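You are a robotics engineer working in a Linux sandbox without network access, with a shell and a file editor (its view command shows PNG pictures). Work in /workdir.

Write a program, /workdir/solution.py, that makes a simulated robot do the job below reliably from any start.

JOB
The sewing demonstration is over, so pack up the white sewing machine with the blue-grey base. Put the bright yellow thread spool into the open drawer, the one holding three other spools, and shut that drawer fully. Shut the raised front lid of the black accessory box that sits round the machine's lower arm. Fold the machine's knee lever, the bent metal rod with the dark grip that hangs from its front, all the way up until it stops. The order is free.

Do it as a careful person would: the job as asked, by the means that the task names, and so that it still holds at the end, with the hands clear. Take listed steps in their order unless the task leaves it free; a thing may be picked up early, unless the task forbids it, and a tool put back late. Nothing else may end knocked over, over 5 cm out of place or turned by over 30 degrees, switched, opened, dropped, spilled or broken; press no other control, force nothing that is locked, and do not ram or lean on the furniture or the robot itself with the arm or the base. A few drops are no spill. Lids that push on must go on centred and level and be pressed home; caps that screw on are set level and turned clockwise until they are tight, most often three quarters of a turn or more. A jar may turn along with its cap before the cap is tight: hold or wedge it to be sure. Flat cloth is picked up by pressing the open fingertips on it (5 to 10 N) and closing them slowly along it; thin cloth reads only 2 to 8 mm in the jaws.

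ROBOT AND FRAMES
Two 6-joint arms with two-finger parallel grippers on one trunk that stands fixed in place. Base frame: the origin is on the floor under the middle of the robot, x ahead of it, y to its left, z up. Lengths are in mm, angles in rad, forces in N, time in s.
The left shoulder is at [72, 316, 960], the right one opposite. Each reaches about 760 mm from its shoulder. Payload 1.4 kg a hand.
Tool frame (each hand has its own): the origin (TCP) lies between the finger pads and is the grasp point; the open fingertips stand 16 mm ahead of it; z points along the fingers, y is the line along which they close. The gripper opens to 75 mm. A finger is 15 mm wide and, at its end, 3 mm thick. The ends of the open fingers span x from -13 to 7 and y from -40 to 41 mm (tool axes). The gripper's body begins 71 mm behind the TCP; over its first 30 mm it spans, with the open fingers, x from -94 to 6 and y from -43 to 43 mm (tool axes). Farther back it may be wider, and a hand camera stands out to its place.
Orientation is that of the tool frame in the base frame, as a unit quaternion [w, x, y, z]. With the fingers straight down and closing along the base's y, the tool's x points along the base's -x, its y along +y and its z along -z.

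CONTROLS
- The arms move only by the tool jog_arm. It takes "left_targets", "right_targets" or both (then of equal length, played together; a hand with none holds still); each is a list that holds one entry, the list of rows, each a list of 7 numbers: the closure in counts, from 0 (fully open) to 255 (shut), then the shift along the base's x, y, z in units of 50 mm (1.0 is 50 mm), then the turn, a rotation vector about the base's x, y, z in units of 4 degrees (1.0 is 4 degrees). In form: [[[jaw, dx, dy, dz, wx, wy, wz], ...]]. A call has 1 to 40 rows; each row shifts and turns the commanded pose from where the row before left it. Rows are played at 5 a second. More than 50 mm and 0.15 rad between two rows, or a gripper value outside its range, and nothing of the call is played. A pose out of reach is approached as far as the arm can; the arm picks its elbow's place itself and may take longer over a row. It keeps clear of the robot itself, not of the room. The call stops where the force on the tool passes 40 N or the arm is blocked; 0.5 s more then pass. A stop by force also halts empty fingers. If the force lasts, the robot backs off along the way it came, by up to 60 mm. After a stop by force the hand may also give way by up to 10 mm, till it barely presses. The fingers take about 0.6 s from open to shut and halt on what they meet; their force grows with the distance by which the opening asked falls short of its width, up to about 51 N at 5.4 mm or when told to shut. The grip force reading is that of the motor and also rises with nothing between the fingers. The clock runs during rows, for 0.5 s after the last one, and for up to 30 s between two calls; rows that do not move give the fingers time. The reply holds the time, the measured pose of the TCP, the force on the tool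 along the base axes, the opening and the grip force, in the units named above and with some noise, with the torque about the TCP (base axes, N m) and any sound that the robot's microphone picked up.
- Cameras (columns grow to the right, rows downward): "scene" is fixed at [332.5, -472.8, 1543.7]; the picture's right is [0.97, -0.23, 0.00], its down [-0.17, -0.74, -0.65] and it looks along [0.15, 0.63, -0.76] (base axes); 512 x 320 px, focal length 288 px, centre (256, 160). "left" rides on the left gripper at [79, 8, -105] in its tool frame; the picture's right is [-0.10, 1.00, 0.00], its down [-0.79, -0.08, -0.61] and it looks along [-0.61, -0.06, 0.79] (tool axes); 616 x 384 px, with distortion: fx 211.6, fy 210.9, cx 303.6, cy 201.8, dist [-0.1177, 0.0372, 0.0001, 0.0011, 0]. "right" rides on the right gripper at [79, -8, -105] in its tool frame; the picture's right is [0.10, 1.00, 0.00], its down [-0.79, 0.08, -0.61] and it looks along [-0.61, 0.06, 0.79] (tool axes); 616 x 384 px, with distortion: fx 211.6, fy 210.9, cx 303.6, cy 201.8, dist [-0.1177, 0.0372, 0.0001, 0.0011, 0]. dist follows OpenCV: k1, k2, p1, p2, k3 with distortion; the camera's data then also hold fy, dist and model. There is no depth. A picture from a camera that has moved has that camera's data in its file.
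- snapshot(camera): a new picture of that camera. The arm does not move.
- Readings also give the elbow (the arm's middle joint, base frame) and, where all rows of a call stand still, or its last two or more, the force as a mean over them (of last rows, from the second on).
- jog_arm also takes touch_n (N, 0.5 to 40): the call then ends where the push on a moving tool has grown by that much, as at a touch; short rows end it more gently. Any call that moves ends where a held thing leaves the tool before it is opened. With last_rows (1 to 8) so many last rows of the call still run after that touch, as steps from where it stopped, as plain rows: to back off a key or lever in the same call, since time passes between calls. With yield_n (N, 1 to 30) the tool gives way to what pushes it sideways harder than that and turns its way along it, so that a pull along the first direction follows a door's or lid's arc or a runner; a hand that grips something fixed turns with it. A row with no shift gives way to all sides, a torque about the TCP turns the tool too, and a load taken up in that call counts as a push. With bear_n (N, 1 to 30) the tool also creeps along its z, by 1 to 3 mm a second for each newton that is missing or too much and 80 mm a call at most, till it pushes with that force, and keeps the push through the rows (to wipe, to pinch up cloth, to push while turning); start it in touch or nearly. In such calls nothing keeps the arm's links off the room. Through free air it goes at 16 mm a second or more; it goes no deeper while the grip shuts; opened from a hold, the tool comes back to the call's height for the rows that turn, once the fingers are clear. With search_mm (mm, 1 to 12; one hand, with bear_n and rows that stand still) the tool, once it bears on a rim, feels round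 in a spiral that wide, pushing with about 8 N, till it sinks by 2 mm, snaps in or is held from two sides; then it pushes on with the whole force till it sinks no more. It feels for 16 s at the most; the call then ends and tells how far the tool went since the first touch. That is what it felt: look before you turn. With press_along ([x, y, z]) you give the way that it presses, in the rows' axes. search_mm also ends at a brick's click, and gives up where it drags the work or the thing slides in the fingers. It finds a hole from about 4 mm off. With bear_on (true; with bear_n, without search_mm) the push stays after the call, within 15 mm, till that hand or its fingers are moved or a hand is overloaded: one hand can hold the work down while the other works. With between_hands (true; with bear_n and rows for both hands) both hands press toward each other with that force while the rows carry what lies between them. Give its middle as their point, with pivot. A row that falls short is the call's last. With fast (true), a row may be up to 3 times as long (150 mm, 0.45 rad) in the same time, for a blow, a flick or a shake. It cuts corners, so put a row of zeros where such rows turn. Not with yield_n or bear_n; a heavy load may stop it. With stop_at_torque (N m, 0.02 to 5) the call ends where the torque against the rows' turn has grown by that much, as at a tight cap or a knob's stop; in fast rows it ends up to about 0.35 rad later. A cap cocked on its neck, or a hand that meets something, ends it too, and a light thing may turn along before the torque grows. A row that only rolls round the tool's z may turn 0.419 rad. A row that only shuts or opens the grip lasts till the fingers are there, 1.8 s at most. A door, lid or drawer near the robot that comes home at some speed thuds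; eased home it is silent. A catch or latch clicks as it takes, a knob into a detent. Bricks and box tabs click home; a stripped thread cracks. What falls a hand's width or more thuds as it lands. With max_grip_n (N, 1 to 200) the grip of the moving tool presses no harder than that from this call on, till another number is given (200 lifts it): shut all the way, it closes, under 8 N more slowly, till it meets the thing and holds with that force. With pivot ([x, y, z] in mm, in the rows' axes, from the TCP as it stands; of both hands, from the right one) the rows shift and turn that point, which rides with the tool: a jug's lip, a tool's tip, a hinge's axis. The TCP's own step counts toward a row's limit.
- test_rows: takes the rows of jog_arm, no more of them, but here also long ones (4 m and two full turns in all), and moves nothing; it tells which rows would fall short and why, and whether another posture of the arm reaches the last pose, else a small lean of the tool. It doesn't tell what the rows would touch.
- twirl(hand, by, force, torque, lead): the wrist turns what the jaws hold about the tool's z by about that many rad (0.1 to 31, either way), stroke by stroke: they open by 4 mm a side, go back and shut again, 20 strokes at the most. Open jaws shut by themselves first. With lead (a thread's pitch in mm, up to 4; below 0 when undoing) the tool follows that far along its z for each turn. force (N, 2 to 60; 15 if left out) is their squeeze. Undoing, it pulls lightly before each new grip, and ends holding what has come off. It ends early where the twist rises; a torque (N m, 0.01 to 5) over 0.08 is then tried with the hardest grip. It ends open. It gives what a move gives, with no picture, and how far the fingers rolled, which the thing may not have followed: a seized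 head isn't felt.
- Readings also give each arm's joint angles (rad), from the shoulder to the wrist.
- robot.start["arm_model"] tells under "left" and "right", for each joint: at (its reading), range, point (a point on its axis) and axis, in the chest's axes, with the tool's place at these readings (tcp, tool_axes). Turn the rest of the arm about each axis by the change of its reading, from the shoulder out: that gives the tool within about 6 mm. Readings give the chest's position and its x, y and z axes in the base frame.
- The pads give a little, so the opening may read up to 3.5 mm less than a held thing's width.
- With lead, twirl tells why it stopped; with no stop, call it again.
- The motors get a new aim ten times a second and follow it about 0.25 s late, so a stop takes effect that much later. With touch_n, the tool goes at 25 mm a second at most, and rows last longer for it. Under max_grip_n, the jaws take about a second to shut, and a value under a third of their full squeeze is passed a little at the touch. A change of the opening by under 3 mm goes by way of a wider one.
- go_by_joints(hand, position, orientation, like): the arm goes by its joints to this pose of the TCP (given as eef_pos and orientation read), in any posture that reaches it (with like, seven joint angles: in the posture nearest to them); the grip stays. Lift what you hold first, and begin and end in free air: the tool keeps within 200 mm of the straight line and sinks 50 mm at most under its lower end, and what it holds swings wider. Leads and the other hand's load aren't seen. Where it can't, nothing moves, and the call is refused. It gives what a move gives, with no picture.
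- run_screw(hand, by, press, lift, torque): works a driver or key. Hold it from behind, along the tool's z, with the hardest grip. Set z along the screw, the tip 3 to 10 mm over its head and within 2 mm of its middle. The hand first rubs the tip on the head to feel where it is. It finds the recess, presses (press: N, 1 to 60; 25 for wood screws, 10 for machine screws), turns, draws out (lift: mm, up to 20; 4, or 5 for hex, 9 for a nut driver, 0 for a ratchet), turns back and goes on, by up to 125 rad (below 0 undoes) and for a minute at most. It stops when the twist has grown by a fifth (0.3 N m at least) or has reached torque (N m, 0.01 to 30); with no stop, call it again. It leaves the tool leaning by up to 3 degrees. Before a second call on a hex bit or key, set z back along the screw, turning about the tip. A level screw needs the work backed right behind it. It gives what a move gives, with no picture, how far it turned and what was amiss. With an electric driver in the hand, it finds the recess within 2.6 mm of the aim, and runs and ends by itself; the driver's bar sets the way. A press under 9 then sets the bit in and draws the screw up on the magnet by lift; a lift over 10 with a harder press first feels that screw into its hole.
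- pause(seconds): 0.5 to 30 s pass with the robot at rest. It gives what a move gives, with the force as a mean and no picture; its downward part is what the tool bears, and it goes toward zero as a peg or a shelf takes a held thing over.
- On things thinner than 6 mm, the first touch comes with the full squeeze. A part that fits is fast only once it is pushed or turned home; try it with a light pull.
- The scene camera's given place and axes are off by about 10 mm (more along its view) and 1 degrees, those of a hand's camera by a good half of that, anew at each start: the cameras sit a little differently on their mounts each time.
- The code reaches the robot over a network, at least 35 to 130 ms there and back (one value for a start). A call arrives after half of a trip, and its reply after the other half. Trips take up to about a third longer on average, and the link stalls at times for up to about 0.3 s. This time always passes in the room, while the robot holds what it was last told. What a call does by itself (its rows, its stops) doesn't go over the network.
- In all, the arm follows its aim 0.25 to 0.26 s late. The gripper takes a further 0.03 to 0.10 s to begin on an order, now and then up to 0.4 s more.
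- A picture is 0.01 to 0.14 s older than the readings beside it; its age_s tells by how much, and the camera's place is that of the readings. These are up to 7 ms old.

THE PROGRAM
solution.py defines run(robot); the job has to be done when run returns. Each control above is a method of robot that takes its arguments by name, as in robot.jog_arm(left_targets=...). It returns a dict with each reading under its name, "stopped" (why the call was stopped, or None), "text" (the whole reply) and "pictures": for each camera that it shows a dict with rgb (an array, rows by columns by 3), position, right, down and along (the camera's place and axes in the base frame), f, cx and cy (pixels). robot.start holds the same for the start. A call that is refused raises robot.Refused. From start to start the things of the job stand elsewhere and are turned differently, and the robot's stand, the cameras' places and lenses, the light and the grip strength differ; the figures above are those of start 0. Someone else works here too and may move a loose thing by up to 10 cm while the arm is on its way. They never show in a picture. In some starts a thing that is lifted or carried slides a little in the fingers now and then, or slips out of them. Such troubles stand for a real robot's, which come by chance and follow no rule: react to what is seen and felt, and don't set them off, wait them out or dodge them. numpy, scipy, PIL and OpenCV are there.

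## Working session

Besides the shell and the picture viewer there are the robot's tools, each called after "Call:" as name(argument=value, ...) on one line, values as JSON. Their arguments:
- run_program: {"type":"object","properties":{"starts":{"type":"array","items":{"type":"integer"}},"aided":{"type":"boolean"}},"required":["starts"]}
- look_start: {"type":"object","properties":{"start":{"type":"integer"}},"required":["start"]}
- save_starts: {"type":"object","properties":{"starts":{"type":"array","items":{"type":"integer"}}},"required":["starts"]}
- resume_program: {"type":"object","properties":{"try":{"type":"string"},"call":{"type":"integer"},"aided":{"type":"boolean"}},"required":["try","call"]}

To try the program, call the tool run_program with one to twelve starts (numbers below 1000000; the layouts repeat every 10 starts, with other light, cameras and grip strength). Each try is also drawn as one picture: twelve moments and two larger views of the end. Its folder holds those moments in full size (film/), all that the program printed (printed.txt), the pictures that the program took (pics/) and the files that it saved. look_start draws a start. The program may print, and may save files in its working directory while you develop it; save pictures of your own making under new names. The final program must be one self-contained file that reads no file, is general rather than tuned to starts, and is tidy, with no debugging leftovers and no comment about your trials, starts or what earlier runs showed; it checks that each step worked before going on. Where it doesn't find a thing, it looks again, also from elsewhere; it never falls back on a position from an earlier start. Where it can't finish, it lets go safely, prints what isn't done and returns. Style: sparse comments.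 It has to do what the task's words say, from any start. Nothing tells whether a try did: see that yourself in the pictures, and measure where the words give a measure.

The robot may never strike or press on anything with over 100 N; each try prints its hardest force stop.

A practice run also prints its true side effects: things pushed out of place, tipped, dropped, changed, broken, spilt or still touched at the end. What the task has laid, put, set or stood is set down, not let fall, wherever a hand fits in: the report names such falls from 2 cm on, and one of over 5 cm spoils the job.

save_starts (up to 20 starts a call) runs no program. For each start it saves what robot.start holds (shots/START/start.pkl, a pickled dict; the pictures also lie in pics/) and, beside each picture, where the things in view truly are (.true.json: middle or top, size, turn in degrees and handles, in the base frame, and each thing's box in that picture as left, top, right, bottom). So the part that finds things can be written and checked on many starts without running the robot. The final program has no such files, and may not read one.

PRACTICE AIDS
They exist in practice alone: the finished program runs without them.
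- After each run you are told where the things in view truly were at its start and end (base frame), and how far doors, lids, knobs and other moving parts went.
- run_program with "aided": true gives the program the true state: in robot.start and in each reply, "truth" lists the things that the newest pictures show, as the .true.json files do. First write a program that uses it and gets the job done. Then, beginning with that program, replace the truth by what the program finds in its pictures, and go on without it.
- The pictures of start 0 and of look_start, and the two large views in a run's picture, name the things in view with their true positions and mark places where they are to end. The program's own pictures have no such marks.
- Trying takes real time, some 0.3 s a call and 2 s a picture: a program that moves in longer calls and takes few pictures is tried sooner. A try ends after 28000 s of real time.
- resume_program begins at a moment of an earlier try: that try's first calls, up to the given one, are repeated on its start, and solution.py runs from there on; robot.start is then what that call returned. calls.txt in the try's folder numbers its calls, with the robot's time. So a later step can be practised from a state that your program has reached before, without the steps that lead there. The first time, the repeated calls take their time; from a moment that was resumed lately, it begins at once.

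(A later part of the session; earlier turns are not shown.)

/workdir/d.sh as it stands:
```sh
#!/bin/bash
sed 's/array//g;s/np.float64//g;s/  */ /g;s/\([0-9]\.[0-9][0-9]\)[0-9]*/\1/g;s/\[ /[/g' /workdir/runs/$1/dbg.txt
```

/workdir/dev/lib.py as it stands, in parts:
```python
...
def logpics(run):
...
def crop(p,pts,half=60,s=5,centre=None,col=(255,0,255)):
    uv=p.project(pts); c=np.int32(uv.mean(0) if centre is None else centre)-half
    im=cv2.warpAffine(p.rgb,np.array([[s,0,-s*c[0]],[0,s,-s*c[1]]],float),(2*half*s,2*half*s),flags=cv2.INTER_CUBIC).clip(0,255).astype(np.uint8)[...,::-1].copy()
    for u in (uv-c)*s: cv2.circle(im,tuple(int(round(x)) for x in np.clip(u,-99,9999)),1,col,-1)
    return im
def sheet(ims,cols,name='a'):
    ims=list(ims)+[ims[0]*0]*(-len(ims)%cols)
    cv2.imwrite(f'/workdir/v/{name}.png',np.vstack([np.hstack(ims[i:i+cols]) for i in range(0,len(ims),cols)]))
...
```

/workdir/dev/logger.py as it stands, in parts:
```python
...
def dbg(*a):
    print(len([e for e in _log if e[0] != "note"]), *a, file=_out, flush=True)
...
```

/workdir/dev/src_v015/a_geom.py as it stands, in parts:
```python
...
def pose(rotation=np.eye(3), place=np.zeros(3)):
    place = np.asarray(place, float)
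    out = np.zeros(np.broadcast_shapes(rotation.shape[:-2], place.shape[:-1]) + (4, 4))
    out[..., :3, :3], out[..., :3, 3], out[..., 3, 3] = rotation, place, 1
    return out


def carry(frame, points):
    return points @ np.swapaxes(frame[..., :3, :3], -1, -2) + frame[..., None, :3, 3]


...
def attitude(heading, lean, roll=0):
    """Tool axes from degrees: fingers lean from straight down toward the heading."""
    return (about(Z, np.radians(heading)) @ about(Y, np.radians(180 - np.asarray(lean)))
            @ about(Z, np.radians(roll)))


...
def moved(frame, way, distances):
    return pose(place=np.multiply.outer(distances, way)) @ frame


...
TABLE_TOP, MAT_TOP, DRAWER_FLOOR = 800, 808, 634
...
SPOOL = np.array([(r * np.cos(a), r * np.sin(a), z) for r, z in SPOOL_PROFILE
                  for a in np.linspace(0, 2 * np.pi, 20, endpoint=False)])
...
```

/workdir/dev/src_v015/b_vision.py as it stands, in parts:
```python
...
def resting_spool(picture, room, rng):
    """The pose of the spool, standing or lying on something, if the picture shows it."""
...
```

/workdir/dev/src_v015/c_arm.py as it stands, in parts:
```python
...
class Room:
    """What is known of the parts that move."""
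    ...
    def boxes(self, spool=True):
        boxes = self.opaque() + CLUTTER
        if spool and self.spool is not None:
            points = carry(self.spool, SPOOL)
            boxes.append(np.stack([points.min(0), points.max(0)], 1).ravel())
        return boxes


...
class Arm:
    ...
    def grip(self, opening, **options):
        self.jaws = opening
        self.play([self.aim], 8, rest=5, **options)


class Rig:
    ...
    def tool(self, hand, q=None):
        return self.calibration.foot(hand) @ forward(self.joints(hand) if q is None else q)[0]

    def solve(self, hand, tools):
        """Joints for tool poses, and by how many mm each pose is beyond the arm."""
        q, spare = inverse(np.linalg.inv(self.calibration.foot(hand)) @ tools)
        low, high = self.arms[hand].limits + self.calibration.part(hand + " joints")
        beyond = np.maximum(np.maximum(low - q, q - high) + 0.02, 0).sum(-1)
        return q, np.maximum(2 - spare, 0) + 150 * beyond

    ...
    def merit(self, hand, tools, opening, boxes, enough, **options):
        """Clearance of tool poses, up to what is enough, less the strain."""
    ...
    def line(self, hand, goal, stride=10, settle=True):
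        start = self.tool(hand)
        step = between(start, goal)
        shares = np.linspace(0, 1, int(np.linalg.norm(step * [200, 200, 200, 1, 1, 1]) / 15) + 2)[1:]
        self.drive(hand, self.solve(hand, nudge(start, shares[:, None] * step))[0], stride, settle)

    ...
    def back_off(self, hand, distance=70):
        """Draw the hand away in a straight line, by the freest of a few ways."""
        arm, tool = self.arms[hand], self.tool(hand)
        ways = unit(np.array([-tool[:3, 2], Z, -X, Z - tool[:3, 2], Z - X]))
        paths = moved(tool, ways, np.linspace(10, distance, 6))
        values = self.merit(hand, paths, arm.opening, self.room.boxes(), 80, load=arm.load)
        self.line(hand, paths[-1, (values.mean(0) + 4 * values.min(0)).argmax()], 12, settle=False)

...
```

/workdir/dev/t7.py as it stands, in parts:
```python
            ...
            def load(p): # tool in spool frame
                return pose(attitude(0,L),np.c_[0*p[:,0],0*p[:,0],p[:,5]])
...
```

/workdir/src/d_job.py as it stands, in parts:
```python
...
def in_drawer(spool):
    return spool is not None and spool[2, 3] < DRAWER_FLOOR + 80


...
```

View /workdir/v/a.png

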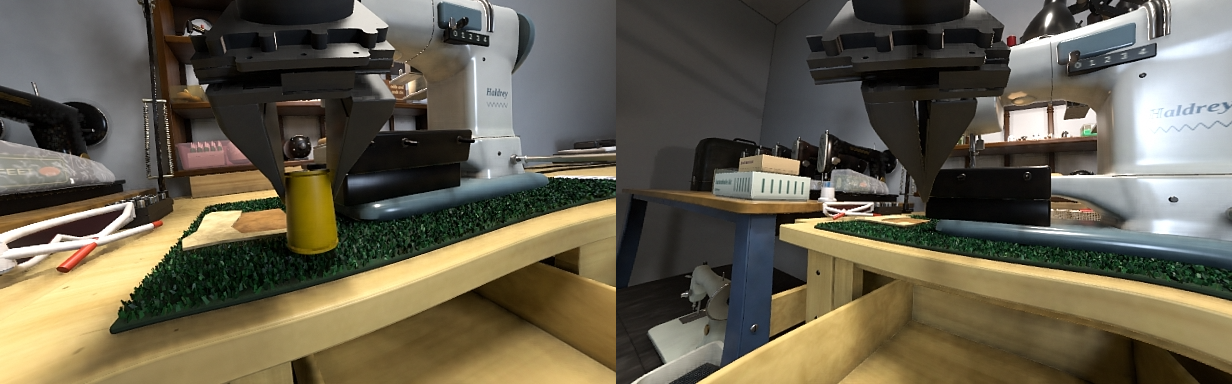

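```bash
cd /workdir; cat > dev/inject2.py <<'EOF'

_count = {"pick": 0}
_pick = pick_spool
def pick_spool(rig, hand):
    _pick(rig, hand)
    _count["pick"] += 1
    if _count["pick"] == 1:
        arm = rig.arms[hand]
        t = rig.tool(hand)
        lean = np.degrees(np.arccos(-t[2, 2]))
        heading = np.degrees(np.arctan2(t[1, 2], t[0, 2]))
        new = lean + 48 if lean < 52 else lean - 48
        axes = attitude(heading, new)
        centre = (t @ arm.load)[:3, 3]
        centre[0] = 32 if lean < 52 else 25
        goal = pose(axes, centre - axes @ arm.load[:3, 3])
        goal[2, 3] += MAT_TOP + 4 - carry(goal @ arm.load, SPOOL)[:, 2].min()
        dbg("INJECT lay", lean, new, rig.solve(hand, goal)[1], rig.merit(hand, goal[None], 40, rig.room.boxes(), 50))
        rig.line(hand, moved(goal, Z, 15), settle=False)
        rig.line(hand, goal)
        arm.grip(70)
        rig.back_off(hand, 80)
        arm.grip(0)
EOF
./mk.sh dev/inject2.py; cat mk.sh; cat q.sh
```

```text
#!/bin/bash
cd /workdir; cat src/?_*.py "$@" dev/logger.py > solution.py
#!/bin/bash
for r in runs/$1*; do r=${r#runs/}; echo == $r $(./d.sh $r | grep "FAILED\|SLID\|unseen\|!!" | grep -v "None {'heard\|None {'sound" | cut -c1-160) lower $(./d.sh $r | grep lower | python3 -c "
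import sys,re,numpy as np
print(*['%.0f'%np.linalg.norm([float(x) for x in re.findall(r'\[([^]]*)\]',l)[1].split()]) for l in sys.stdin])") set $(./d.sh $r | grep "setting .*tilt" | tail -1 | sed 's/.*\]//') $(./d.sh $r | grep " sight " | tail -1 | cut -d' ' -f2-); [ -n "$2" ] && echo $(./d.sh $r | grep "press\|gap\|lever angle" | sed 's/^[0-9]* //;s/press //'); done
```

Call:
run_program(starts=[310,312,313,319])

```text
start 310: the program ran to its end; ended at 374 s after 187 calls; force stops 1, the hardest at 40 N; side effects: none; picture: runs/017_start310/film.png
truly, at the start (base frame, mm): thread spool middle [436.0, 347.0, 833.0], turned 179.0 degrees; notions drawer top [523.0, 213.0, 634.0], turned -45.0 degrees; notions drawer middle [520.0, 210.0, 665.0], slid to 150.0 (shut 0.0, open 270.0); accessory box front lid middle [548.0, 268.0, 875.0], turned to 100.0 degrees (shut 0.0, open 100.0); folding knee lever arm middle [688.0, 91.0, 851.0], turned to -0.0 degrees (shut 0.0, open 80.0); blind stitch box lid middle [162.0, 664.0, 917.0], turned -45.0 degrees; buttonhole kit box lid middle [138.0, 685.0, 864.0], turned -45.0 degrees; lamp holder middle [317.0, 659.0, 850.0], turned -45.0 degrees; safety glasses middle [389.0, 565.0, 818.0], turned -142.0 degrees; needle bar middle [284.0, 796.0, 942.0], slid to 0.1 (shut -2.0, open 27.0); wrench socket middle [452.0, 616.0, 824.0], turned -45.0 degrees; leather offcut middle [481.0, 431.0, 812.0], turned -45.0 degrees; wrench socket middle [464.0, 628.0, 824.0], turned -45.0 degrees; socket holder middle [467.0, 660.0, 812.0], turned -45.0 degrees; leather patch middle [483.0, 430.0, 809.0], turned -45.0 degrees; sealed foot pack middle [371.0, 820.0, 891.0], turned -45.0 degrees
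truly, at the end (base frame, mm): notions drawer middle [626.0, 316.0, 665.0], slid to -0.0 (shut 0.0, open 270.0); accessory box front lid middle [568.0, 287.0, 863.0], turned to -0.0 degrees (shut 0.0, open 100.0); folding knee lever arm middle [713.0, 116.0, 893.0], turned to 80.0 degrees (shut 0.0, open 80.0); thread take-up lever middle [546.0, 331.0, 1061.0], slid to 0.1 (shut -2.0, open 30.0); thread tension dial middle [550.0, 384.0, 1045.0], turned to 90.0 degrees (shut 0.0, open 180.0); clamp lamp shade middle [439.0, 486.0, 1264.0], turned to 0.0 degrees (shut -30.0, open 30.0); needle bar middle [582.0, 352.0, 953.0], slid to 0.1 (shut -2.0, open 28.0); leather offcut middle [481.0, 431.0, 812.0], turned -45.0 degrees; leather patch middle [483.0, 430.0, 809.0], turned -45.0 degrees; presser foot middle [589.0, 361.0, 918.0], slid to -0.0 (shut 0.0, open 12.0); safety glasses middle [389.0, 565.0, 818.0], turned -142.0 degrees; blind stitch box lid middle [162.0, 664.0, 917.0], turned -45.0 degrees; bobbin cover lid middle [618.0, 316.0, 889.0], turned to -0.0 degrees (shut 0.0, open 110.0); stitch width slider middle [646.0, 209.0, 1033.0], slid to 0.0 (shut 0.0, open 62.0); lamp holder middle [317.0, 659.0, 850.0], turned -45.0 degrees; accessory box middle [608.0, 326.0, 842.0], turned -45.0 degrees
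truly, parts that move: notions drawer slides from 0 (shut) to 270 (open) mm: 150 at the start, -0 to 262 on the way, -0 at the end; accessory box front lid turns from 0 (shut) to 100 (open) degrees: 100 at the start, -0 to 100 on the way, -0 at the end; folding knee lever arm turns from 0 (shut) to 80 (open) degrees: -0 at the start, -0 to 80 on the way, 80 at the end; needle bar slides from -2 (shut) to 27 (open) mm: 0.1 at the start, 0.1 to 0.1 on the way, 0.1 at the end; clamp lamp shade turns from -30 (shut) to 30 (open) degrees: 0 at the start, 0 to 0 on the way, 0 at the end; needle bar slides from -2 (shut) to 28 (open) mm: 0.1 at the start, 0.1 to 0.1 on the way, 0.1 at the end; presser foot slides from 0 (shut) to 12 (open) mm: -0 at the start, -0 to -0 on the way, -0 at the end; stitch width slider slides from 0 (shut) to 62 (open) mm: 0 at the start, 0 to 0 on the way, 0 at the end

start 312: the program ran to its end; ended at 319 s after 145 calls; force stops 0; side effects: spool yellow is still touched; picture: runs/017_start312/film.png
truly, at the start (base frame, mm): thread spool middle [699.0, 173.0, 833.0], turned 154.0 degrees; notions drawer top [670.0, 31.0, 634.0], turned -90.0 degrees; notions drawer middle [666.0, 31.0, 665.0], slid to 150.0 (shut 0.0, open 270.0); accessory box front lid middle [727.0, 51.0, 875.0], turned to 100.0 degrees (shut 0.0, open 100.0); folding knee lever arm middle [701.0, -172.0, 851.0], turned to -0.0 degrees (shut 0.0, open 80.0); knee lever middle [556.0, -172.0, 657.0], turned to -0.0 degrees (shut 0.0, open 12.0); leather strap middle [580.0, -565.0, 801.0], turned -86.0 degrees; repair ticket middle [734.0, -385.0, 801.0], its own corners [[682.0, -353.0, 800.0], [687.0, -423.0, 800.0], [787.0, -416.0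, 800.0], [782.0, -346.0, 800.0]], 100% lying open; tape measure middle [620.0, 120.0, 667.0], turned -80.0 degrees; leather strap middle [575.0, -625.0, 801.0], turned -95.0 degrees; leather offcut middle [795.0, 215.0, 812.0], turned -90.0 degrees; pencil middle [570.0, 20.0, 638.0], turned -87.0 degrees; leather patch middle [796.0, 213.0, 809.0], turned -90.0 degrees; full bobbin middle [710.0, -578.0, 809.0], turned -90.0 degrees; leather tab middle [560.0, -685.0, 801.0], turned -83.0 degrees; button thread spool middle [670.0, -64.0, 656.0], turned -90.0 degrees
truly, at the end (base frame, mm): thread spool middle [247.0, 408.0, 1061.0], turned 178.0 degrees; notions drawer top [566.0, 31.0, 634.0], turned -90.0 degrees; notions drawer middle [562.0, 31.0, 665.0], slid to 253.5 (shut 0.0, open 270.0); accessory box front lid middle [727.0, 51.0, 875.0], turned to 100.0 degrees (shut 0.0, open 100.0); folding knee lever arm middle [701.0, -172.0, 851.0], turned to -0.0 degrees (shut 0.0, open 80.0)
truly, parts that move: notions drawer slides from 0 (shut) to 270 (open) mm: 150 at the start, 150 to 253.5 on the way, 253.5 at the end; accessory box front lid turns from 0 (shut) to 100 (open) degrees: 100 at the start, 100 to 100 on the way, 100 at the end; folding knee lever arm turns from 0 (shut) to 80 (open) degrees: -0 at the start, -0 to -0 on the way, -0 at the end; knee lever turns from 0 (shut) to 12 (open) degrees: -0 at the start, -0 to -0 on the way, -0 at the end; hand wheel turns from 0 (shut) to 360 (open) degrees: 0 at the start, 0 to 0 on the way, 0 at the end; thread tension dial turns from 0 (shut) to 180 (open) degrees: 90 at the start, 90 to 90 on the way, 90 at the end; needle bar slides from -2 (shut) to 28 (open) mm: 0.1 at the start, 0.1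 to 0.1 on the way, 0.1 at the end; presser foot slides from 0 (shut) to 12 (open) mm: -0 at the start, -0 to -0 on the way, -0 at the end
Not done: putting the spool into the drawer (there is no room to set the spool down).
Not done: setting the spool down (there is no room to set the spool down).

start 313: the program ran to its end; ended at 261 s after 106 calls; force stops 0; side effects: spool yellow is still touched; picture: runs/017_start313/film.png
truly, at the start (base frame, mm): thread spool middle [489.0, 297.0, 833.0], turned -54.0 degrees; notions drawer top [593.0, 142.0, 634.0], turned -45.0 degrees; notions drawer middle [590.0, 139.0, 665.0], slid to 150.0 (shut 0.0, open 270.0); accessory box front lid middle [619.0, 197.0, 875.0], turned to 100.0 degrees (shut 0.0, open 100.0); folding knee lever arm middle [758.0, 20.0, 851.0], turned to -0.0 degrees (shut 0.0, open 80.0); blind stitch box lid middle [233.0, 593.0, 917.0], turned -45.0 degrees; buttonhole kit box lid middle [209.0, 614.0, 864.0], turned -45.0 degrees; lamp holder middle [387.0, 588.0, 850.0], turned -45.0 degrees; needle bar middle [355.0, 725.0, 942.0], slid to 0.1 (shut -2.0, open 27.0); safety glasses middle [460.0, 494.0, 818.0], turned -142.0 degrees; wrench socket middle [495.0, 574.0, 824.0], turned -45.0 degrees; divided tub middle [74.0, 781.0, 872.0], turned -45.0 degrees; wrench socket middle [509.0, 560.0, 824.0], turned -45.0 degrees; wrench socket middle [506.0, 586.0, 824.0], turned -45.0 degrees; sealed foot pack middle [441.0, 750.0, 891.0], turned -45.0 degrees; hemmer foot middle [259.0, 827.0, 875.0], turned -45.0 degrees
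truly, at the end (base frame, mm): thread spool middle [258.0, 413.0, 1063.0], turned -48.0 degrees; notions drawer top [514.0, 63.0, 634.0], turned -45.0 degrees; notions drawer middle [511.0, 60.0, 665.0], slid to 262.3 (shut 0.0, open 270.0); accessory box front lid middle [619.0, 197.0, 875.0], turned to 100.0 degrees (shut 0.0, open 100.0); folding knee lever arm middle [759.0, 20.0, 851.0], turned to -0.0 degrees (shut 0.0, open 80.0); blind stitch box lid middle [233.0, 593.0, 917.0], turned -45.0 degrees; buttonhole kit box lid middle [209.0, 614.0, 864.0], turned -45.0 degrees; lamp holder middle [387.0, 588.0, 850.0], turned -45.0 degrees; clamp lamp shade middle [510.0, 415.0, 1264.0], turned to 0.0 degrees (shut -30.0, open 30.0); safety glasses middle [460.0, 494.0, 818.0], turned -142.0 degrees; leather offcut middle [552.0, 361.0, 812.0], turned -45.0 degrees; wrench socket middle [495.0, 574.0, 824.0], turned -45.0 degrees; wrench socket middle [523.0, 546.0, 824.0], turned -45.0 degrees; wrench socket middle [506.0, 586.0, 824.0], turned -45.0 degrees; leather patch middle [554.0, 360.0, 809.0], turned -45.0 degrees; wrench socket middle [535.0, 557.0, 824.0], turned -45.0 degrees
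truly, parts that move: notions drawer slides from 0 (shut) to 270 (open) mm: 150 at the start, 150 to 262.3 on the way, 262.3 at the end; accessory box front lid turns from 0 (shut) to 100 (open) degrees: 100 at the start, 100 to 100 on the way, 100 at the end; folding knee lever arm turns from 0 (shut) to 80 (open) degrees: -0 at the start, -0 to -0 on the way, -0 at the end; needle bar slides from -2 (shut) to 27 (open) mm: 0.1 at the start, 0.1 to 0.1 on the way, 0.1 at the end; clamp lamp shade turns from -30 (shut) to 30 (open) degrees: 0 at the start, 0 to 0 on the way, 0 at the end; thread tension dial turns from 0 (shut) to 180 (open) degrees: 90 at the start, 90 to 90 on the way, 90 at the end; stitch width slider slides from 0 (shut) to 62 (open) mm: 0 at the start, 0 to 0 on the way, 0 at the end; needle bar slides from -2 (shut) to 28 (open) mm: 0.1 at the start, 0.1 to 0.1 on the way, 0.1 at the end
Not done: putting the spool into the drawer (there is no room to set the spool down).
Not done: setting the spool down (there is no room to set the spool down).

start 319: the program ran to its end; ended at 384 s after 183 calls; force stops 0; side effects: spool yellow is still touched; picture: runs/017_start319/film.png
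truly, at the start (base frame, mm): thread spool middle [689.0, 122.0, 833.0], turned -103.0 degrees; notions drawer middle [666.0, 31.0, 665.0], slid to 150.0 (shut 0.0, open 270.0); accessory box front lid middle [727.0, 51.0, 875.0], turned to 100.0 degrees (shut 0.0, open 100.0); folding knee lever arm middle [701.0, -172.0, 851.0], turned to -0.0 degrees (shut 0.0, open 80.0); knee lever middle [556.0, -172.0, 657.0], turned to -0.0 degrees (shut 0.0, open 12.0); leather strap middle [580.0, -565.0, 801.0], turned -86.0 degrees; repair ticket middle [734.0, -385.0, 801.0], its own corners [[682.0, -353.0, 800.0], [687.0, -423.0, 800.0], [787.0, -416.0, 800.0], [782.0, -346.0, 800.0]], 100% lying open; tape measure middle [620.0, 120.0, 667.0], turned -80.0 degrees; leather strap middle [575.0, -625.0, 801.0], turned -95.0 degrees; leather offcut middle [795.0, 215.0, 812.0], turned -90.0 degrees; pencil middle [570.0, 20.0, 638.0], turned -87.0 degrees; leather patch middle [796.0, 213.0, 809.0], turned -90.0 degrees; full bobbin middle [754.0, 91.0, 835.0], turned -90.0 degrees; full bobbin middle [710.0, -578.0, 809.0], turned -90.0 degrees; leather tab middle [560.0, -685.0, 801.0], turned -83.0 degrees; button thread spool middle [670.0, -64.0, 656.0], turned -90.0 degrees
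truly, at the end (base frame, mm): thread spool middle [272.0, 414.0, 1063.0], turned -66.0 degrees; notions drawer top [567.0, 31.0, 634.0], turned -90.0 degrees; notions drawer middle [563.0, 31.0, 665.0], slid to 252.9 (shut 0.0, open 270.0); accessory box front lid middle [727.0, 51.0, 875.0], turned to 100.0 degrees (shut 0.0, open 100.0); folding knee lever arm middle [701.0, -172.0, 851.0], turned to -0.0 degrees (shut 0.0, open 80.0)
truly, parts that move: notions drawer slides from 0 (shut) to 270 (open) mm: 150 at the start, 150 to 252.9 on the way, 252.9 at the end; accessory box front lid turns from 0 (shut) to 100 (open) degrees: 100 at the start, 100 to 100 on the way, 100 at the end; folding knee lever arm turns from 0 (shut) to 80 (open) degrees: -0 at the start, -0 to -0 on the way, -0 at the end; knee lever turns from 0 (shut) to 12 (open) degrees: -0 at the start, -0 to -0 on the way, -0 at the end; clutch knob turns from 0 (shut) to 60 (open) degrees: 0 at the start, 0 to 0 on the way, 0 at the end; hand wheel turns from 0 (shut) to 360 (open) degrees: 0 at the start, 0 to 0 on the way, 0 at the end; stitch length lever turns from 0 (shut) to 56 (open) degrees: 0 at the start, 0 to 0 on the way, 0 at the end; stitch width slider slides from 0 (shut) to 62 (open) mm: 0 at the start, 0 to 0 on the way, 0 at the end
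Not done: putting the spool into the drawer (there is no room to set the spool down).
Not done: setting the spool down (there is no room to set the spool down).
```

```bash
cd /workdir; for s in 310 312 313 319; do echo == $s; ./d.sh 017_start$s | sed -n '/INJECT lay/,/STEP shutting/p' | grep -v ' look ' | cut -c1-130 | head -42; done
```

```text
== 310
59 INJECT lay 34.83 82.83 47.71 [-143.2]
62 !! 120.8 stopped in row 9 (left hand): the force on the tool passed its limit at 40 N (the readings are from after the stop); t
62 FAILED the left arm was stopped on its way
64 setting left [-53.5 -12.2 -0.3 50. 0. 0. ] 13.99 tilt 0.00
64 setting right [-72.6 21.9 31.5 50.1 -0.6 0. ] 13.93 tilt 0.44
64 setting left [-86. 71. -94.8 35.4 0. -0. ] 13.99 tilt 0.02
68 hold unseen 40.53 30.9
69 lower [-87. 70.6 867. ] [-0.2 -0.1 0.5] [0.5 0.8 -1. ] 30.9
72 lower [-86.8 70.6 834.5] [1. -0.7 -0.1] [3.8 -0.7 -1.8] 30.9
77 lower [-86.7 70.6 802. ] [-1. -0.1 -0.8] [-2.8 0.8 2.1] 30.9
80 lower [-86.5 70.6 769.5] [0.7 -0.2 -0.6] [0.1 -0.5 -0.8] 30.9
81 lower [-86.3 70.6 737. ] [0.1 0.6 0.7] [-0.5 -0.6 1. ] 30.9
83 lower [-86.2 70.6 704.5] [0.1 -0.9 -0.1] [-1.6 0.6 2.4] 30.9
84 lower [-86. 70.6 684. ] [0.3 -0.7 1.3] [-2.3 0.8 3.5] 30.9
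90 lower [-86. 70.6 671. ] [1.5 -5.1 2.2] [-4. 1.3 13.7] 30.9
94 left at [-84.4 65.6 660.3]
97 sight [-91.5 46.8 650.1] [0. -1. -0.1] 15.68
97 STEP setting the spool down
97 STEP shutting the drawer
== 312
64 INJECT lay 44.98 92.98 0.0 [22.3]
72 setting left [-44.2 -48.2 -5.8 53.1 -9.3 -0.1] 12.00 tilt 10.04
75 FAILED the spool is not in the fingers
79 setting left [-41.9 -4.5 4.1 54.8 6.6 -0.1] 12.93 tilt 7.12
79 setting right [-46.1 -65.6 0.8 53. -0.9 -0. ] 13.54 tilt 3.03
82 found [8. 144.5 824.9] [-1. 0.3 -0.1] 21.41
82 grasp left [-15. 48.5 0. ] 6.27
82 grasp right [40.1 85.1 3.7] -102.75
82 grasp left [-15. 48. 0.] 6.28
85 sight [2.3 146.6 826.3] [-1. 0.3 -0.1] 11.20
93 sight [3.6 145.8 824.5] [-1. 0.3 -0.1] 3.47
101 sight [3.6 144.1 825.3] [-1. 0.3 -0.1] -1.35
107 hold [4.5 4.9 -6.4] 32.0 4.21 3.42 
107 setting left [-55.6 9.5 -0.5 46. 0.6 -0. ] -2.63 tilt 91.56
107 setting left [21. -90. -42.2 69.2 14.4 -0.1] -5.45 tilt 112.95
107 FAILED there is no room to set the spool down
108 !! 217.1 stopped in row 1 (left hand): the held thing left the tool; the commanded pose is now the measured one {'stopped in r
108 setting left [-47.1 -8.3 1.8 52.2 1.4 -0. ] 13.17 tilt 2.46
108 setting right [-46.1 -39.1 0.3 52.5 0.5 -0. ] 13.61 tilt 2.56
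108 setting left [-49. 4.2 -0.2 46. 0.1 -0.2] -2.42 tilt 91.55
108 setting left [21. -89.7 -42.3 69.2 14.3 -0.1] -5.45 tilt 112.90
108 FAILED there is no room to set the spool down
113 setting left [-44. -20.4 -1.1 53.9 0.5 -0.1] 13.06 tilt 3.90
113 setting right [-45.6 -70.6 1. 53.2 -0.2 -0.1] 13.51 tilt 3.20
116 found [14. 141.5 824.9] [-1. 0.3 -0.1] 28.00
116 grasp left [-16.3 48.4 0. ] 6.24
116 grasp right [37.6 85.2 6. ] -104.12
116 grasp left [-16.4 48.4 0. ] 6.26
119 sight [10.5 143.2 825.5] [-1. 0.3 -0.1] 7.43
123 sight [10.9 142.8 825.5] [-1. 0.2 -0.1] -1.15
127 sight [11.1 141.8 825. ] [-1. 0.3 -0.1] -1.32
133 hold [2.4 3.2 -3.8] 31.5 3.82 2.48 
133 setting left [-50.3 -8.8 -0.8 44.9 -0. -0.2] -4.33 tilt 89.89
133 setting left [21. -90. -42.2 91.5 4. -0.2] -8.0 tilt 136.39
133 FAILED there is no room to set the spool down
135 setting left [-45.1 -24.9 0.1 53. 0.6 -0.1] 13.53 tilt 3.07
135 setting right [-45.4 -45. -0.5 52.9 -0.7 -0. ] 13.56 tilt 2.92
135 setting left [-53.3 5.9 1.7 45. -0. -0.1] -4.32 tilt 89.99
135 setting left [21. -90. -45. 70. 8.1 -0.1] -6.65 tilt 114.72
135 FAILED there is no room to set the spool down
137 setting left [-44.4 -3.8 -0.2 53.4 -0.6 -0.1] 13.49 tilt 3.39
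137 setting right [-45.6 -43.7 -0.4 52.8 -0.2 -0. ] 13.57 tilt 2.82
== 313
55 INJECT lay 34.72 82.72 19.02 [-40.2]
66 setting left [-82.9 76.1 -95.1 35.2 -0.1 -0.2] 13.99 tilt 0.00
69 FAILED the spool is not in the fingers
73 setting left [-82.3 71.7 -92.2 45.2 -1.6 -0.3] 13.26 tilt 4.93
73 setting right [-51.4 -46.8 0.2 50.1 0.1 -0.1] 13.97 tilt 0.14
76 found [12.7 197.2 824.5] [-0.7 0.7 -0.1] 17.63
76 grasp left [-41.8 51.2 0. ] 6.13
76 grasp right [-14.6 70. 0.1] -7.42
76 grasp left [-41.8 51.1 0. ] 6.14
79 sight [11.5 198.4 824.9] [-0.7 0.7 -0.1] 4.01
82 sight [4.6 200.2 820.6] [-0.6 0.8 -0.1] 14.75
85 sight [3.2 199.4 823.7] [-0.6 0.8 -0.1] -1.63
90 hold [5.9 -0.7 1.7] 32.0 4.35 5.68 SLID
90 setting left [-48.1 -26.6 -0.8 50.3 -0.1 -0.2] -2.24 tilt 86.67
90 setting left [21. 131.6 -94.9 53.8 2.1 -0.1] -1.06 tilt 89.69
90 FAILED there is no room to set the spool down
92 setting left [-52.6 7.9 0. 50. 0. -0. ] 13.99 tilt 0.00
92 setting right [-52.2 -26.8 0.1 50. -0. -0. ] 13.99 tilt 0.01
92 setting left [-72.9 92.6 -120.1 -10. -20.7 -0.3] -1.69 tilt 28.05
92 setting left [23.3 230. -10.4 53.2 -2.8 -0.3] -1.10 tilt 89.95
92 FAILED there is no room to set the spool down
94 setting left [-52.3 -14.6 -0.3 50. -0. -0. ] 13.99 tilt 0.00
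94 setting right [-49.8 -67.2 0.7 51. 0.7 -0.1] 13.83 tilt 1.10
94 setting left [-46.7 -4.2 -5.3 51.1 0. -0.2] -2.17 tilt 87.44
94 setting left [21. 230. 4.1 52.9 -4.8 0. ] -0.47 tilt 89.95
94 FAILED there is no room to set the spool down
96 setting left [-54. -30.2 -8.5 51.8 -0.4 -0.1] 13.72 tilt 1.84
96 setting right [-65.4 12.4 21.3 50.7 -0.1 -0. ] 13.89 tilt 0.67
96 setting left [-60.3 -35.3 -11.9 48.6 -0.1 0. ] -2.36 tilt 85.02
96 setting left [21. 130.7 -92.4 53.8 2. 0. ] -1.11 tilt 89.74
96 FAILED there is no room to set the spool down
98 setting left [-48.1 -20. -0.8 52.6 3.8 -0.2] 13.40 tilt 3.94
98 setting right [-52. -75.7 -0.5 50. -0. -0. ] 13.99 tilt 0.00
98 setting left [-77.2 91. -117.1 -10. -20.2 -0.3] -1.69 tilt 28.05
98 setting left [21.1 134.3 -102.6 53.2 2.3 -0. ] -1.04 tilt 89.11
98 FAILED there is no room to set the spool down
100 STEP setting the spool down
100 setting left [21. 230. 10. 52.7 -5.1 -0.3] -0.45 tilt 89.84
100 FAILED there is no room to set the spool down
102 setting left [21. 230. -95.2 53.9 2.2 0. ] -1.04 tilt 89.83
102 FAILED there is no room to set the spool down
104 STEP drawing the hands clear
== 319
73 INJECT lay 41.92 89.92 0.0 [35.1]
79 setting left [-63.3 72.3 -74. 37.1 15.6 -0.1] 11.65 tilt 11.33
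82 FAILED the spool is not in the fingers
86 setting left [-42.6 -0.9 2.5 54.1 4.2 -0.1] 13.13 tilt 5.30
86 setting right [-42.7 -79.9 -3.1 54.7 -8.1 -0.1] 12.66 tilt 7.90
89 found [21.8 162.6 824.5] [-1. 0.1 -0.1] 23.62
89 grasp left [-8.4 50.4 0.1] 6.14
89 grasp right [38.3 89.3 6. ] -117.29
89 grasp left [-8.5 50.7 0. ] 6.18
92 sight [19.6 162.4 825.1] [-1. 0.2 -0.1] 4.88
97 sight [11.3 163.5 823.5] [-1. 0.1 -0.1] 9.02
105 FAILED the spool is not where it was
109 setting left [-43.9 -39.3 -0. 53.5 -0.1 -0. ] 13.33 tilt 3.48
109 setting right [-66.1 21.8 31.4 53.7 1.2 -0. ] 13.03 tilt 3.81
112 found [21.6 162.3 824.7] [-1. 0.2 -0.1] 22.06
112 grasp left [-8.7 49.8 0. ] 6.24
112 grasp right [38.3 89.4 6. ] -115.28
112 grasp left [-8.7 48.8 0.1] 6.17
115 sight [11.7 163.2 831.1] [0. 0. 1.] 7.00
115 grasp left [-9.3 37.5 0. ] 11.87
118 sight [11.5 163.5 828.5] [0. 0. 1.] -2.48
122 sight [12.7 163.7 828.5] [0. 0. 1.] 2.65
130 sight [-4.9 170.6 822.4] [-0.9 0.5 -0.1] 28.16
130 FAILED the spool has moved
134 setting left [-43.7 -61.7 -5. 53.8 -8.3 -0.1] 12.63 tilt 7.57
134 setting right [-43.7 -46.3 -0.2 53.6 -0.9 -0. ] 13.05 tilt 3.67
134 grasp left [-28.2 62.5 0.2] 4.64
134 grasp right [43.7 87.3 6. ] -74.24
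134 grasp left [-28.1 63.2 0. ] 4.69
137 sight [-6.3 171.5 821.6] [-0.8 0.6 -0.1] 0.36
144 sight [7.5 174.4 825.3] [0.8 -0.6 -0.1] 19.46
144 FAILED the spool has moved
148 setting left [-43. -8.5 -1.6 53.8 -2.7 -0.1] 12.94 tilt 4.33
148 setting right [-49.2 -17.3 8.9 54.4 -6.7 -0. ] 12.49 tilt 6.90
148 grasp left [-38. 44.5 0. ] 6.18
148 grasp right [43. 88.5 6. ] -98.47
148 grasp left [-37.9 44. 0.2] 6.16
151 sight [19.6 164.2 826.2] [-1. 0.2 -0.1] 27.40
151 grasp left [-9.4 39. 0. ] 6.78
154 sight [18.9 163.1 826.5] [-1. 0.2 -0.1] 0.52
162 sight [12. 163.5 822.8] [-1. 0.1 -0.1] 16.77
167 sight [6. 164. 819.9] [-1. 0.2 -0.1] 10.09
```

```bash
cd /workdir/dev; cat lib.py; cat logger.py; cat t27.py; ../d.sh 017_start319 | sed -n '/^162/,$p' | grep -v ' look ' | cut -c1-130 | head -30
```

```text
import glob,pickle,time,sys
sys.path.insert(0,'/workdir/dev')
import sfm
exec(''.join(open(f).read() for f in sorted(glob.glob('/workdir/src/?_*.py'))))
np.set_printoptions(precision=1,suppress=True,linewidth=170)
class Fake:
    def __init__(s,st): s.start=st
def truebench(i):
    o,B=sfm.frame(sfm.shot_truth(i%10)); return pose(B,o)

def logpics(run):
    st,log=pickle.load(open(run+'/log.pkl','rb')); out=[]
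    for e in log:
        if e[0]=='note' and e[1]=='pic':
            d=e[2]; p=Picture(d['name'],dict(st['pictures'][d['name']],rgb=d['rgb']),d['joints'],d['opening']); p.pose=d['pose']; p.d=d; p.share=d['share']
            if d['mount'] is not None:
                for part in finger_points(p.opening) + [body_points()]: p.cover(part,d['mount'])
            out.append(p)
    return out
def crop(p,pts,half=60,s=5,centre=None,col=(255,0,255)):
    uv=p.project(pts); c=np.int32(uv.mean(0) if centre is None else centre)-half
    im=cv2.warpAffine(p.rgb,np.array([[s,0,-s*c[0]],[0,s,-s*c[1]]],float),(2*half*s,2*half*s),flags=cv2.INTER_CUBIC).clip(0,255).astype(np.uint8)[...,::-1].copy()
    for u in (uv-c)*s: cv2.circle(im,tuple(int(round(x)) for x in np.clip(u,-99,9999)),1,col,-1)
    return im
def sheet(ims,cols,name='a'):
    ims=list(ims)+[ims[0]*0]*(-len(ims)%cols)
    cv2.imwrite(f'/workdir/v/{name}.png',np.vstack([np.hstack(ims[i:i+cols]) for i in range(0,len(ims),cols)]))
def truespool(i):
    t=[t for t in sfm.shot_truth(i) if t['name']=='thread spool'][0]
    return carry(np.linalg.inv(truebench(i)),np.array([t.get('centre',t.get('middle'))]))[0]
def truerig(i):
    st=pickle.load(open(f'/workdir/shots/{i}/start.pkl','rb')); rig=Rig(Fake(st))
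    mounts={h:a.mount for h,a in rig.arms.items()}; mounts['scene']=given_pose(st['pictures']['scene'])
    rig.calibration=Calibration(truebench(i),{h:a.foot for h,a in rig.arms.items()},mounts)
    for h,a in rig.arms.items(): a.joints=np.array([np.sign(a.foot[1,3])*.5,-0.35,1.75,1.3,np.pi/2,0])
    return rig
def full(p,pts=None,s=1.3,gamma=.75):
    im=cv2.warpAffine(255*(p.rgb/255)**gamma,np.array([[s,0,0],[0,s,0.]]),(int(616*s),int(384*s)),flags=cv2.INTER_CUBIC).clip(0,255).astype(np.uint8)[...,::-1].copy()
    room=Room(); vars(room).update(p.d['room']) if hasattr(p,'d') else 0
    m=room.marks(p.pose[:3,3]); m=m[p.shows(m[:,0],room.opaque())][:,0]
    for P,col in((m,(255,0,255)),(pts,(0,0,255))):
        if P is not None and len(P):
            for u in p.project(P)*s: cv2.circle(im,tuple(int(round(x)) for x in np.clip(u,-99,9999)),1,col,-1)
    return im
dbg=print
def refit(run):
    """Replay the calibration on a run's pictures with the present code."""
    st,log=pickle.load(open(run+'/log.pkl','rb')); rig=Rig(Fake(st)); rig.find_bench(Picture('scene',st['pictures']['scene'])); P=logpics(run); done=set()
    for k,p in enumerate(P):
        if k<3: continue
        if p.name!='scene' and p.name not in done: done.add(p.name); rig.calibration.fit_fingers(P[k:k+4],rig.rng)
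        room=Room(); vars(room).update(p.d['room']); p.room=room; p.d['before']=rig.calibration.camera(p)
        p.share=rig.calibration.fit_bench(p,room,rig.rng)
        if p.name!='scene': p.tool=p.pose@np.linalg.inv(rig.calibration.mount(p.name))
    return P


import pickle, time, traceback
np.set_printoptions(precision=1, suppress=True, linewidth=170)
_log = []
_out = open("dbg.txt", "w")
def dbg(*a):
    print(len([e for e in _log if e[0] != "note"]), *a, file=_out, flush=True)
def note(tag, data):
    _log.append(("note", tag, pickle.loads(pickle.dumps(data))))
class _Proxy:
    def __init__(self, robot):
        self.r, self.start, self.Refused = robot, robot.start, robot.Refused
    def __getattr__(self, name):
        def call(**k):
            r = getattr(self.r, name)(**k)
            _log.append((name, k, r))
            extra = {a: b for a, b in r.items() if a not in ("text", "t", "pictures", "truth", "taken", "stopped", "stops so far") and not a.startswith(("left_", "right_", "chest", "left joints", "right joints"))}
            if r.get("stopped") or extra: dbg("   !!", r.get("t"), r.get("stopped"), extra)
            return r
        return call
_fit_bench = Calibration.fit_bench
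def _fb(self, picture, room, rng):
    before = self.camera(picture)
    share = _fit_bench(self, picture, room, rng)
    d = between(before, picture.pose)
    dbg("   look", picture.name, round(float(share), 2), "moved", np.degrees(d[:3]), d[3:])
    note("pic", dict(name=picture.name, rgb=picture.rgb.astype(np.uint8), pose=picture.pose, before=before, share=share, joints=picture.joints, opening=picture.opening, room=dict(vars(room)), mount=self.mount(picture.name) if picture.name in HANDS else None))
    return share
Calibration.fit_bench = _fb
_run = run
def run(robot):
    t = time.process_time()
    try:
        _run(_Proxy(robot))
    except Exception:
        print(traceback.format_exc()[-900:])
    dbg("cpu", time.process_time() - t)
    pickle.dump((robot.start, _log), open("log.pkl", "wb"))
from lib import *
P=logpics('/workdir/runs/'+sys.argv[1])
ims=[]
for k,p in enumerate(P):
    if p.name!='scene' and 18<p.opening<40:
        print(k,p.opening,p.pose[:3,3],p.share)
        ims.append(cv2.resize(p.rgb[110:290,210:400].astype(np.uint8)[::-1,::-1,::-1],None,fx=2.6,fy=2.6,interpolation=cv2.INTER_CUBIC))
sheet(ims,min(4,len(ims)))
162 sight [12. 163.5 822.8] [-1. 0.1 -0.1] 16.77
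167 sight [6. 164. 819.9] [-1. 0.2 -0.1] 10.09
173 hold unseen None 30.5
173 setting left [-54.1 -43.8 -17.8 48.6 1.5 -0.1] -7.40 tilt 103.73
173 setting left [21. 230. 9.9 95. -2.8 -0.1] -4.44 tilt 150.22
173 FAILED there is no room to set the spool down
175 setting left [-43.8 -6.9 -0.6 53.5 -1.1 -0.1] 13.23 tilt 3.57
175 setting right [-49.2 -10.4 9.1 54.2 -4.2 -0. ] 12.14 tilt 5.34
175 setting left [-68.1 75.6 -69.4 31.2 11.1 -0.1] -6.29 tilt 85.66
175 setting left [21. 230. -45.5 95. -2.8 -0.3] -4.44 tilt 150.22
175 FAILED there is no room to set the spool down
177 STEP setting the spool down
177 setting left [21. 230. -43.1 95. -2.8 -0.1] -4.44 tilt 150.22
177 FAILED there is no room to set the spool down
179 setting left [21. 230. -42.7 95. -2.8 -0.3] -4.44 tilt 150.22
179 FAILED there is no room to set the spool down
181 STEP drawing the hands clear
183 cpu 56.34
```

```bash
cd /workdir/dev; cat > t40.py <<'EOF'
from lib import *
ims=[]
for run in sys.argv[1:]:
    P=logpics('/workdir/runs/'+run)
    for k,p in enumerate(P[:-1]):
        s=P[k+1].d['room']['spool']
        if s is None: s=p.d['room']['spool']
        if p.name=='scene' or s is None or k<16: continue
        d=np.linalg.norm(s[:3,3]-p.pose[:3,3])
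        half=int(np.clip(9000/d,20,60))
        im=crop(p,carry(s,SPOOL),half,5)
        im=cv2.resize(im,(320,320))[::-1,::-1].copy()
        cv2.putText(im,f'{run[-3:]} {k}',(5,20),0,.6,(0,0,255),2); ims.append(im)
        print(run,k,s[:3,3],s[:3,2],round(p.share,2),p.pose[:3,3])
sheet(ims,5)
EOF
python3 t40.py 017_start319 017_start313
```

```text
017_start319 16 [ 21.8 162.6 824.5] [-1.   0.1 -0.1] 0.96 [-232.5   74.3 1022.5]
017_start319 17 [ 19.6 162.4 825.1] [-1.   0.2 -0.1] 0.88 [-160.6  204.3  877.2]
017_start319 18 [ 11.3 163.5 823.5] [-1.   0.1 -0.1] 0.86 [-133.9  199.1  856.5]
017_start319 19 [ 11.3 163.5 823.5] [-1.   0.1 -0.1] 0.71 [-115.9  196.1  833.1]
017_start319 20 [ 21.6 162.3 824.7] [-1.   0.2 -0.1] 0.96 [-228.4   75.9 1022.2]
017_start319 21 [ 11.7 163.2 831.1] [0. 0. 1.] 0.9 [-158.6  204.   883. ]
017_start319 22 [ 11.5 163.5 828.5] [0. 0. 1.] 0.88 [-154.1  204.4  936.6]
017_start319 23 [ 12.7 163.7 828.5] [0. 0. 1.] 0.87 [-133.   201.5  903.1]
017_start319 24 [ -4.9 170.6 822.4] [-0.9  0.5 -0.1] 0.91 [-111.2  198.6  870.1]
017_start319 25 [ -6.3 171.5 821.6] [-0.8  0.6 -0.1] 0.88 [-167.4  274.6  838.7]
017_start319 26 [  7.5 174.4 825.3] [ 0.8 -0.6 -0.1] 0.9 [-140.6  258.9  818.9]
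017_start319 27 [ 19.6 164.2 826.2] [-1.   0.2 -0.1] 0.92 [-123.4  296.2  904.7]
017_start319 28 [ 18.9 163.1 826.5] [-1.   0.2 -0.1] 0.89 [-148.2  205.5  920.7]
017_start319 29 [ 12.  163.5 822.8] [-1.   0.1 -0.1] 0.88 [-125.   200.7  886.8]
017_start319 30 [ 12.  163.5 822.8] [-1.   0.1 -0.1] 0.86 [-111.4  198.   858.9]
017_start313 16 [ 11.5 198.4 824.9] [-0.7  0.7 -0.1] 0.96 [-116.   331.   881.2]
017_start313 17 [  4.6 200.2 820.6] [-0.6  0.8 -0.1] 0.94 [-93.6 312.3 861.4]
017_start313 18 [  4.6 200.2 820.6] [-0.6  0.8 -0.1] 0.9 [-81.  295.7 835.6]
```

View /workdir/v/a.png

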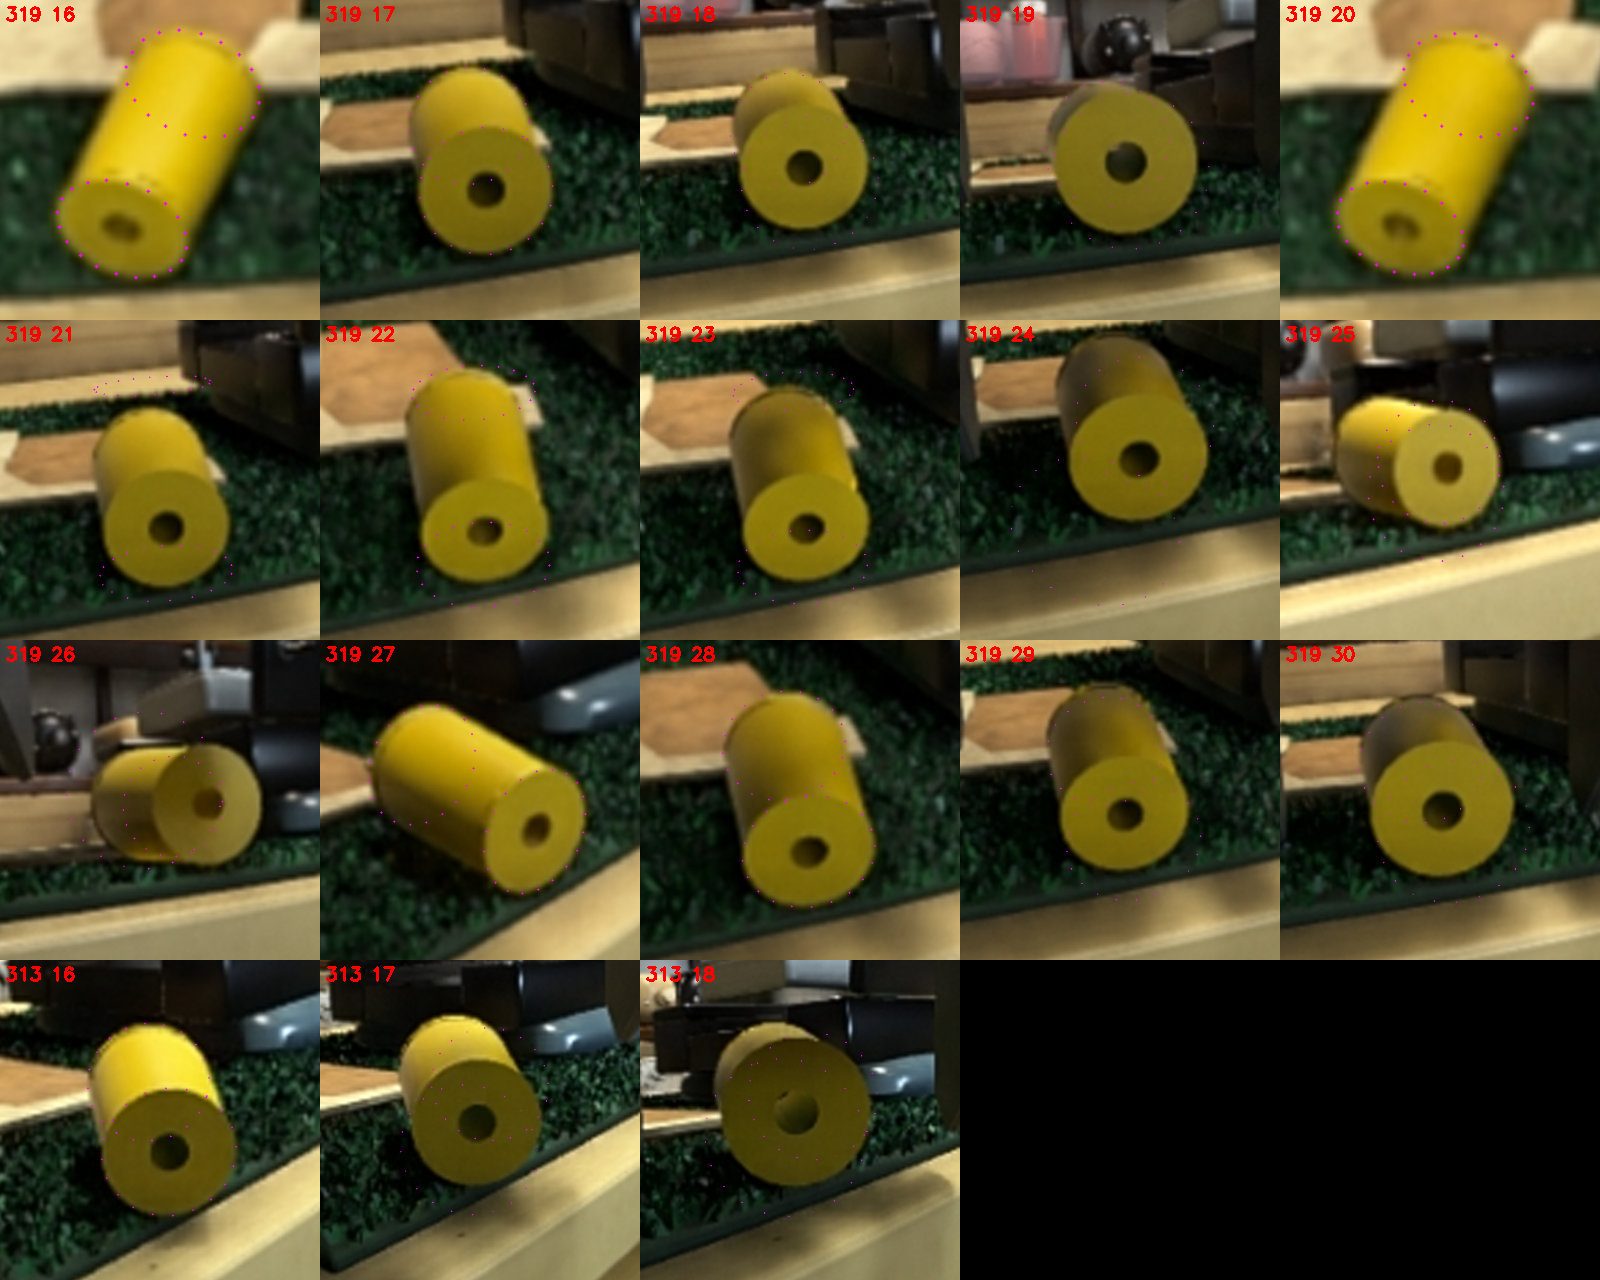

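```bash
cd /workdir/dev; cat > t41.py <<'EOF'
from lib import *
import re
dbg=lambda *a:0
def cases(run):
    k=-1; out=[]
    for l in open(run+'/dbg.txt'):
        w=l.split()
        if len(w)>1 and w[1]=='look': k+=1
        elif len(w)>1 and (w[1] in('found','sight') or 'not where it was' in l and 'spool' in l):
            v=[np.array(x.split(),float) for x in re.findall(r'\[([^]]*)\]',l)]
            out.append((k,v,w[-1]))
    return out
if __name__=='__main__':
  for pre in sys.argv[1:]:
    for run in sorted(glob.glob('/workdir/runs/'+pre+'*')):
        P=logpics(run); line=[]
        for k,v,c in cases(run):
            p=P[k]; room=Room(); vars(room).update(p.d['room'])
            if '017' in run and room.spool is not None and not in_drawer(room.spool): room.spool=last
            s=last=resting_spool(p,room,np.random.default_rng(0))
            if '017' in run: print(run[-3:],k,v,c[:4],'->',None if s is None else (s[:3,3],s[:3,2]),p.misfit)
            else: line.append('None' if s is None else '%.1f%s(%.0f)'%(np.linalg.norm(s[:3,3]-v[0]),'' if s[2,2]>.9 else '!',p.misfit))
        print(run[-12:],*line,flush=True)
EOF
python3 - <<'EOF'
import pickle
st,log=pickle.load(open('/workdir/runs/017_start312/log.pkl','rb'))
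L=[e for e in log if e[0]!='note']
for i in range(101,110):
    n,k,r=L[i]; print(i+1,n,r.get('t'),r.get('left_gripper_width'),r.get('left_grip_force'),r.get('left_eef_pos'),r.get('stopped'),r.get('heard'),len(k.get('left_targets',[[]])[0]))
EOF
cat ed.py
```

```text
102 jog_arm 206.5 74.4 0.0 [677.1, 174.1, 822.0] None None 2
103 jog_arm 207.4 74.4 0.0 [678.3, 173.1, 824.4] None None 2
104 jog_arm 210.8 32.0 26.6 [679.0, 173.0, 826.6] None None 6
105 jog_arm 212.3 32.0 26.5 [676.7, 174.1, 835.7] None None 5
106 pause 213.5 32.0 26.9 [676.7, 174.1, 835.9] None None 0
107 snapshot None None None None None None 0
108 jog_arm 217.1 0.0 38.7 [683.0, 171.9, 849.2] stopped in row 1 (left hand): the held thing left the tool; the commanded pose is now the measured one None 8
109 jog_arm 225.9 0.0 42.9 [681.4, 172.8, 906.7] None None 8
110 jog_arm 228.1 0.0 43.2 [681.5, 172.7, 907.0] None None 0
def edit(path, pairs):
    s=open(path).read()
    for a,b in pairs:
        assert s.count(a)==1,(path,a,s.count(a))
        s=s.replace(a,b)
    open(path,'w').write(s)
def swap(path,start,end,new):
    s=open(path).read(); assert s.count(start)==1,(start,s.count(start)); i=s.index(start); j=s.index(end,i+1) if end else len(s)
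    open(path,'w').write(s[:i]+new+s[j:])
```

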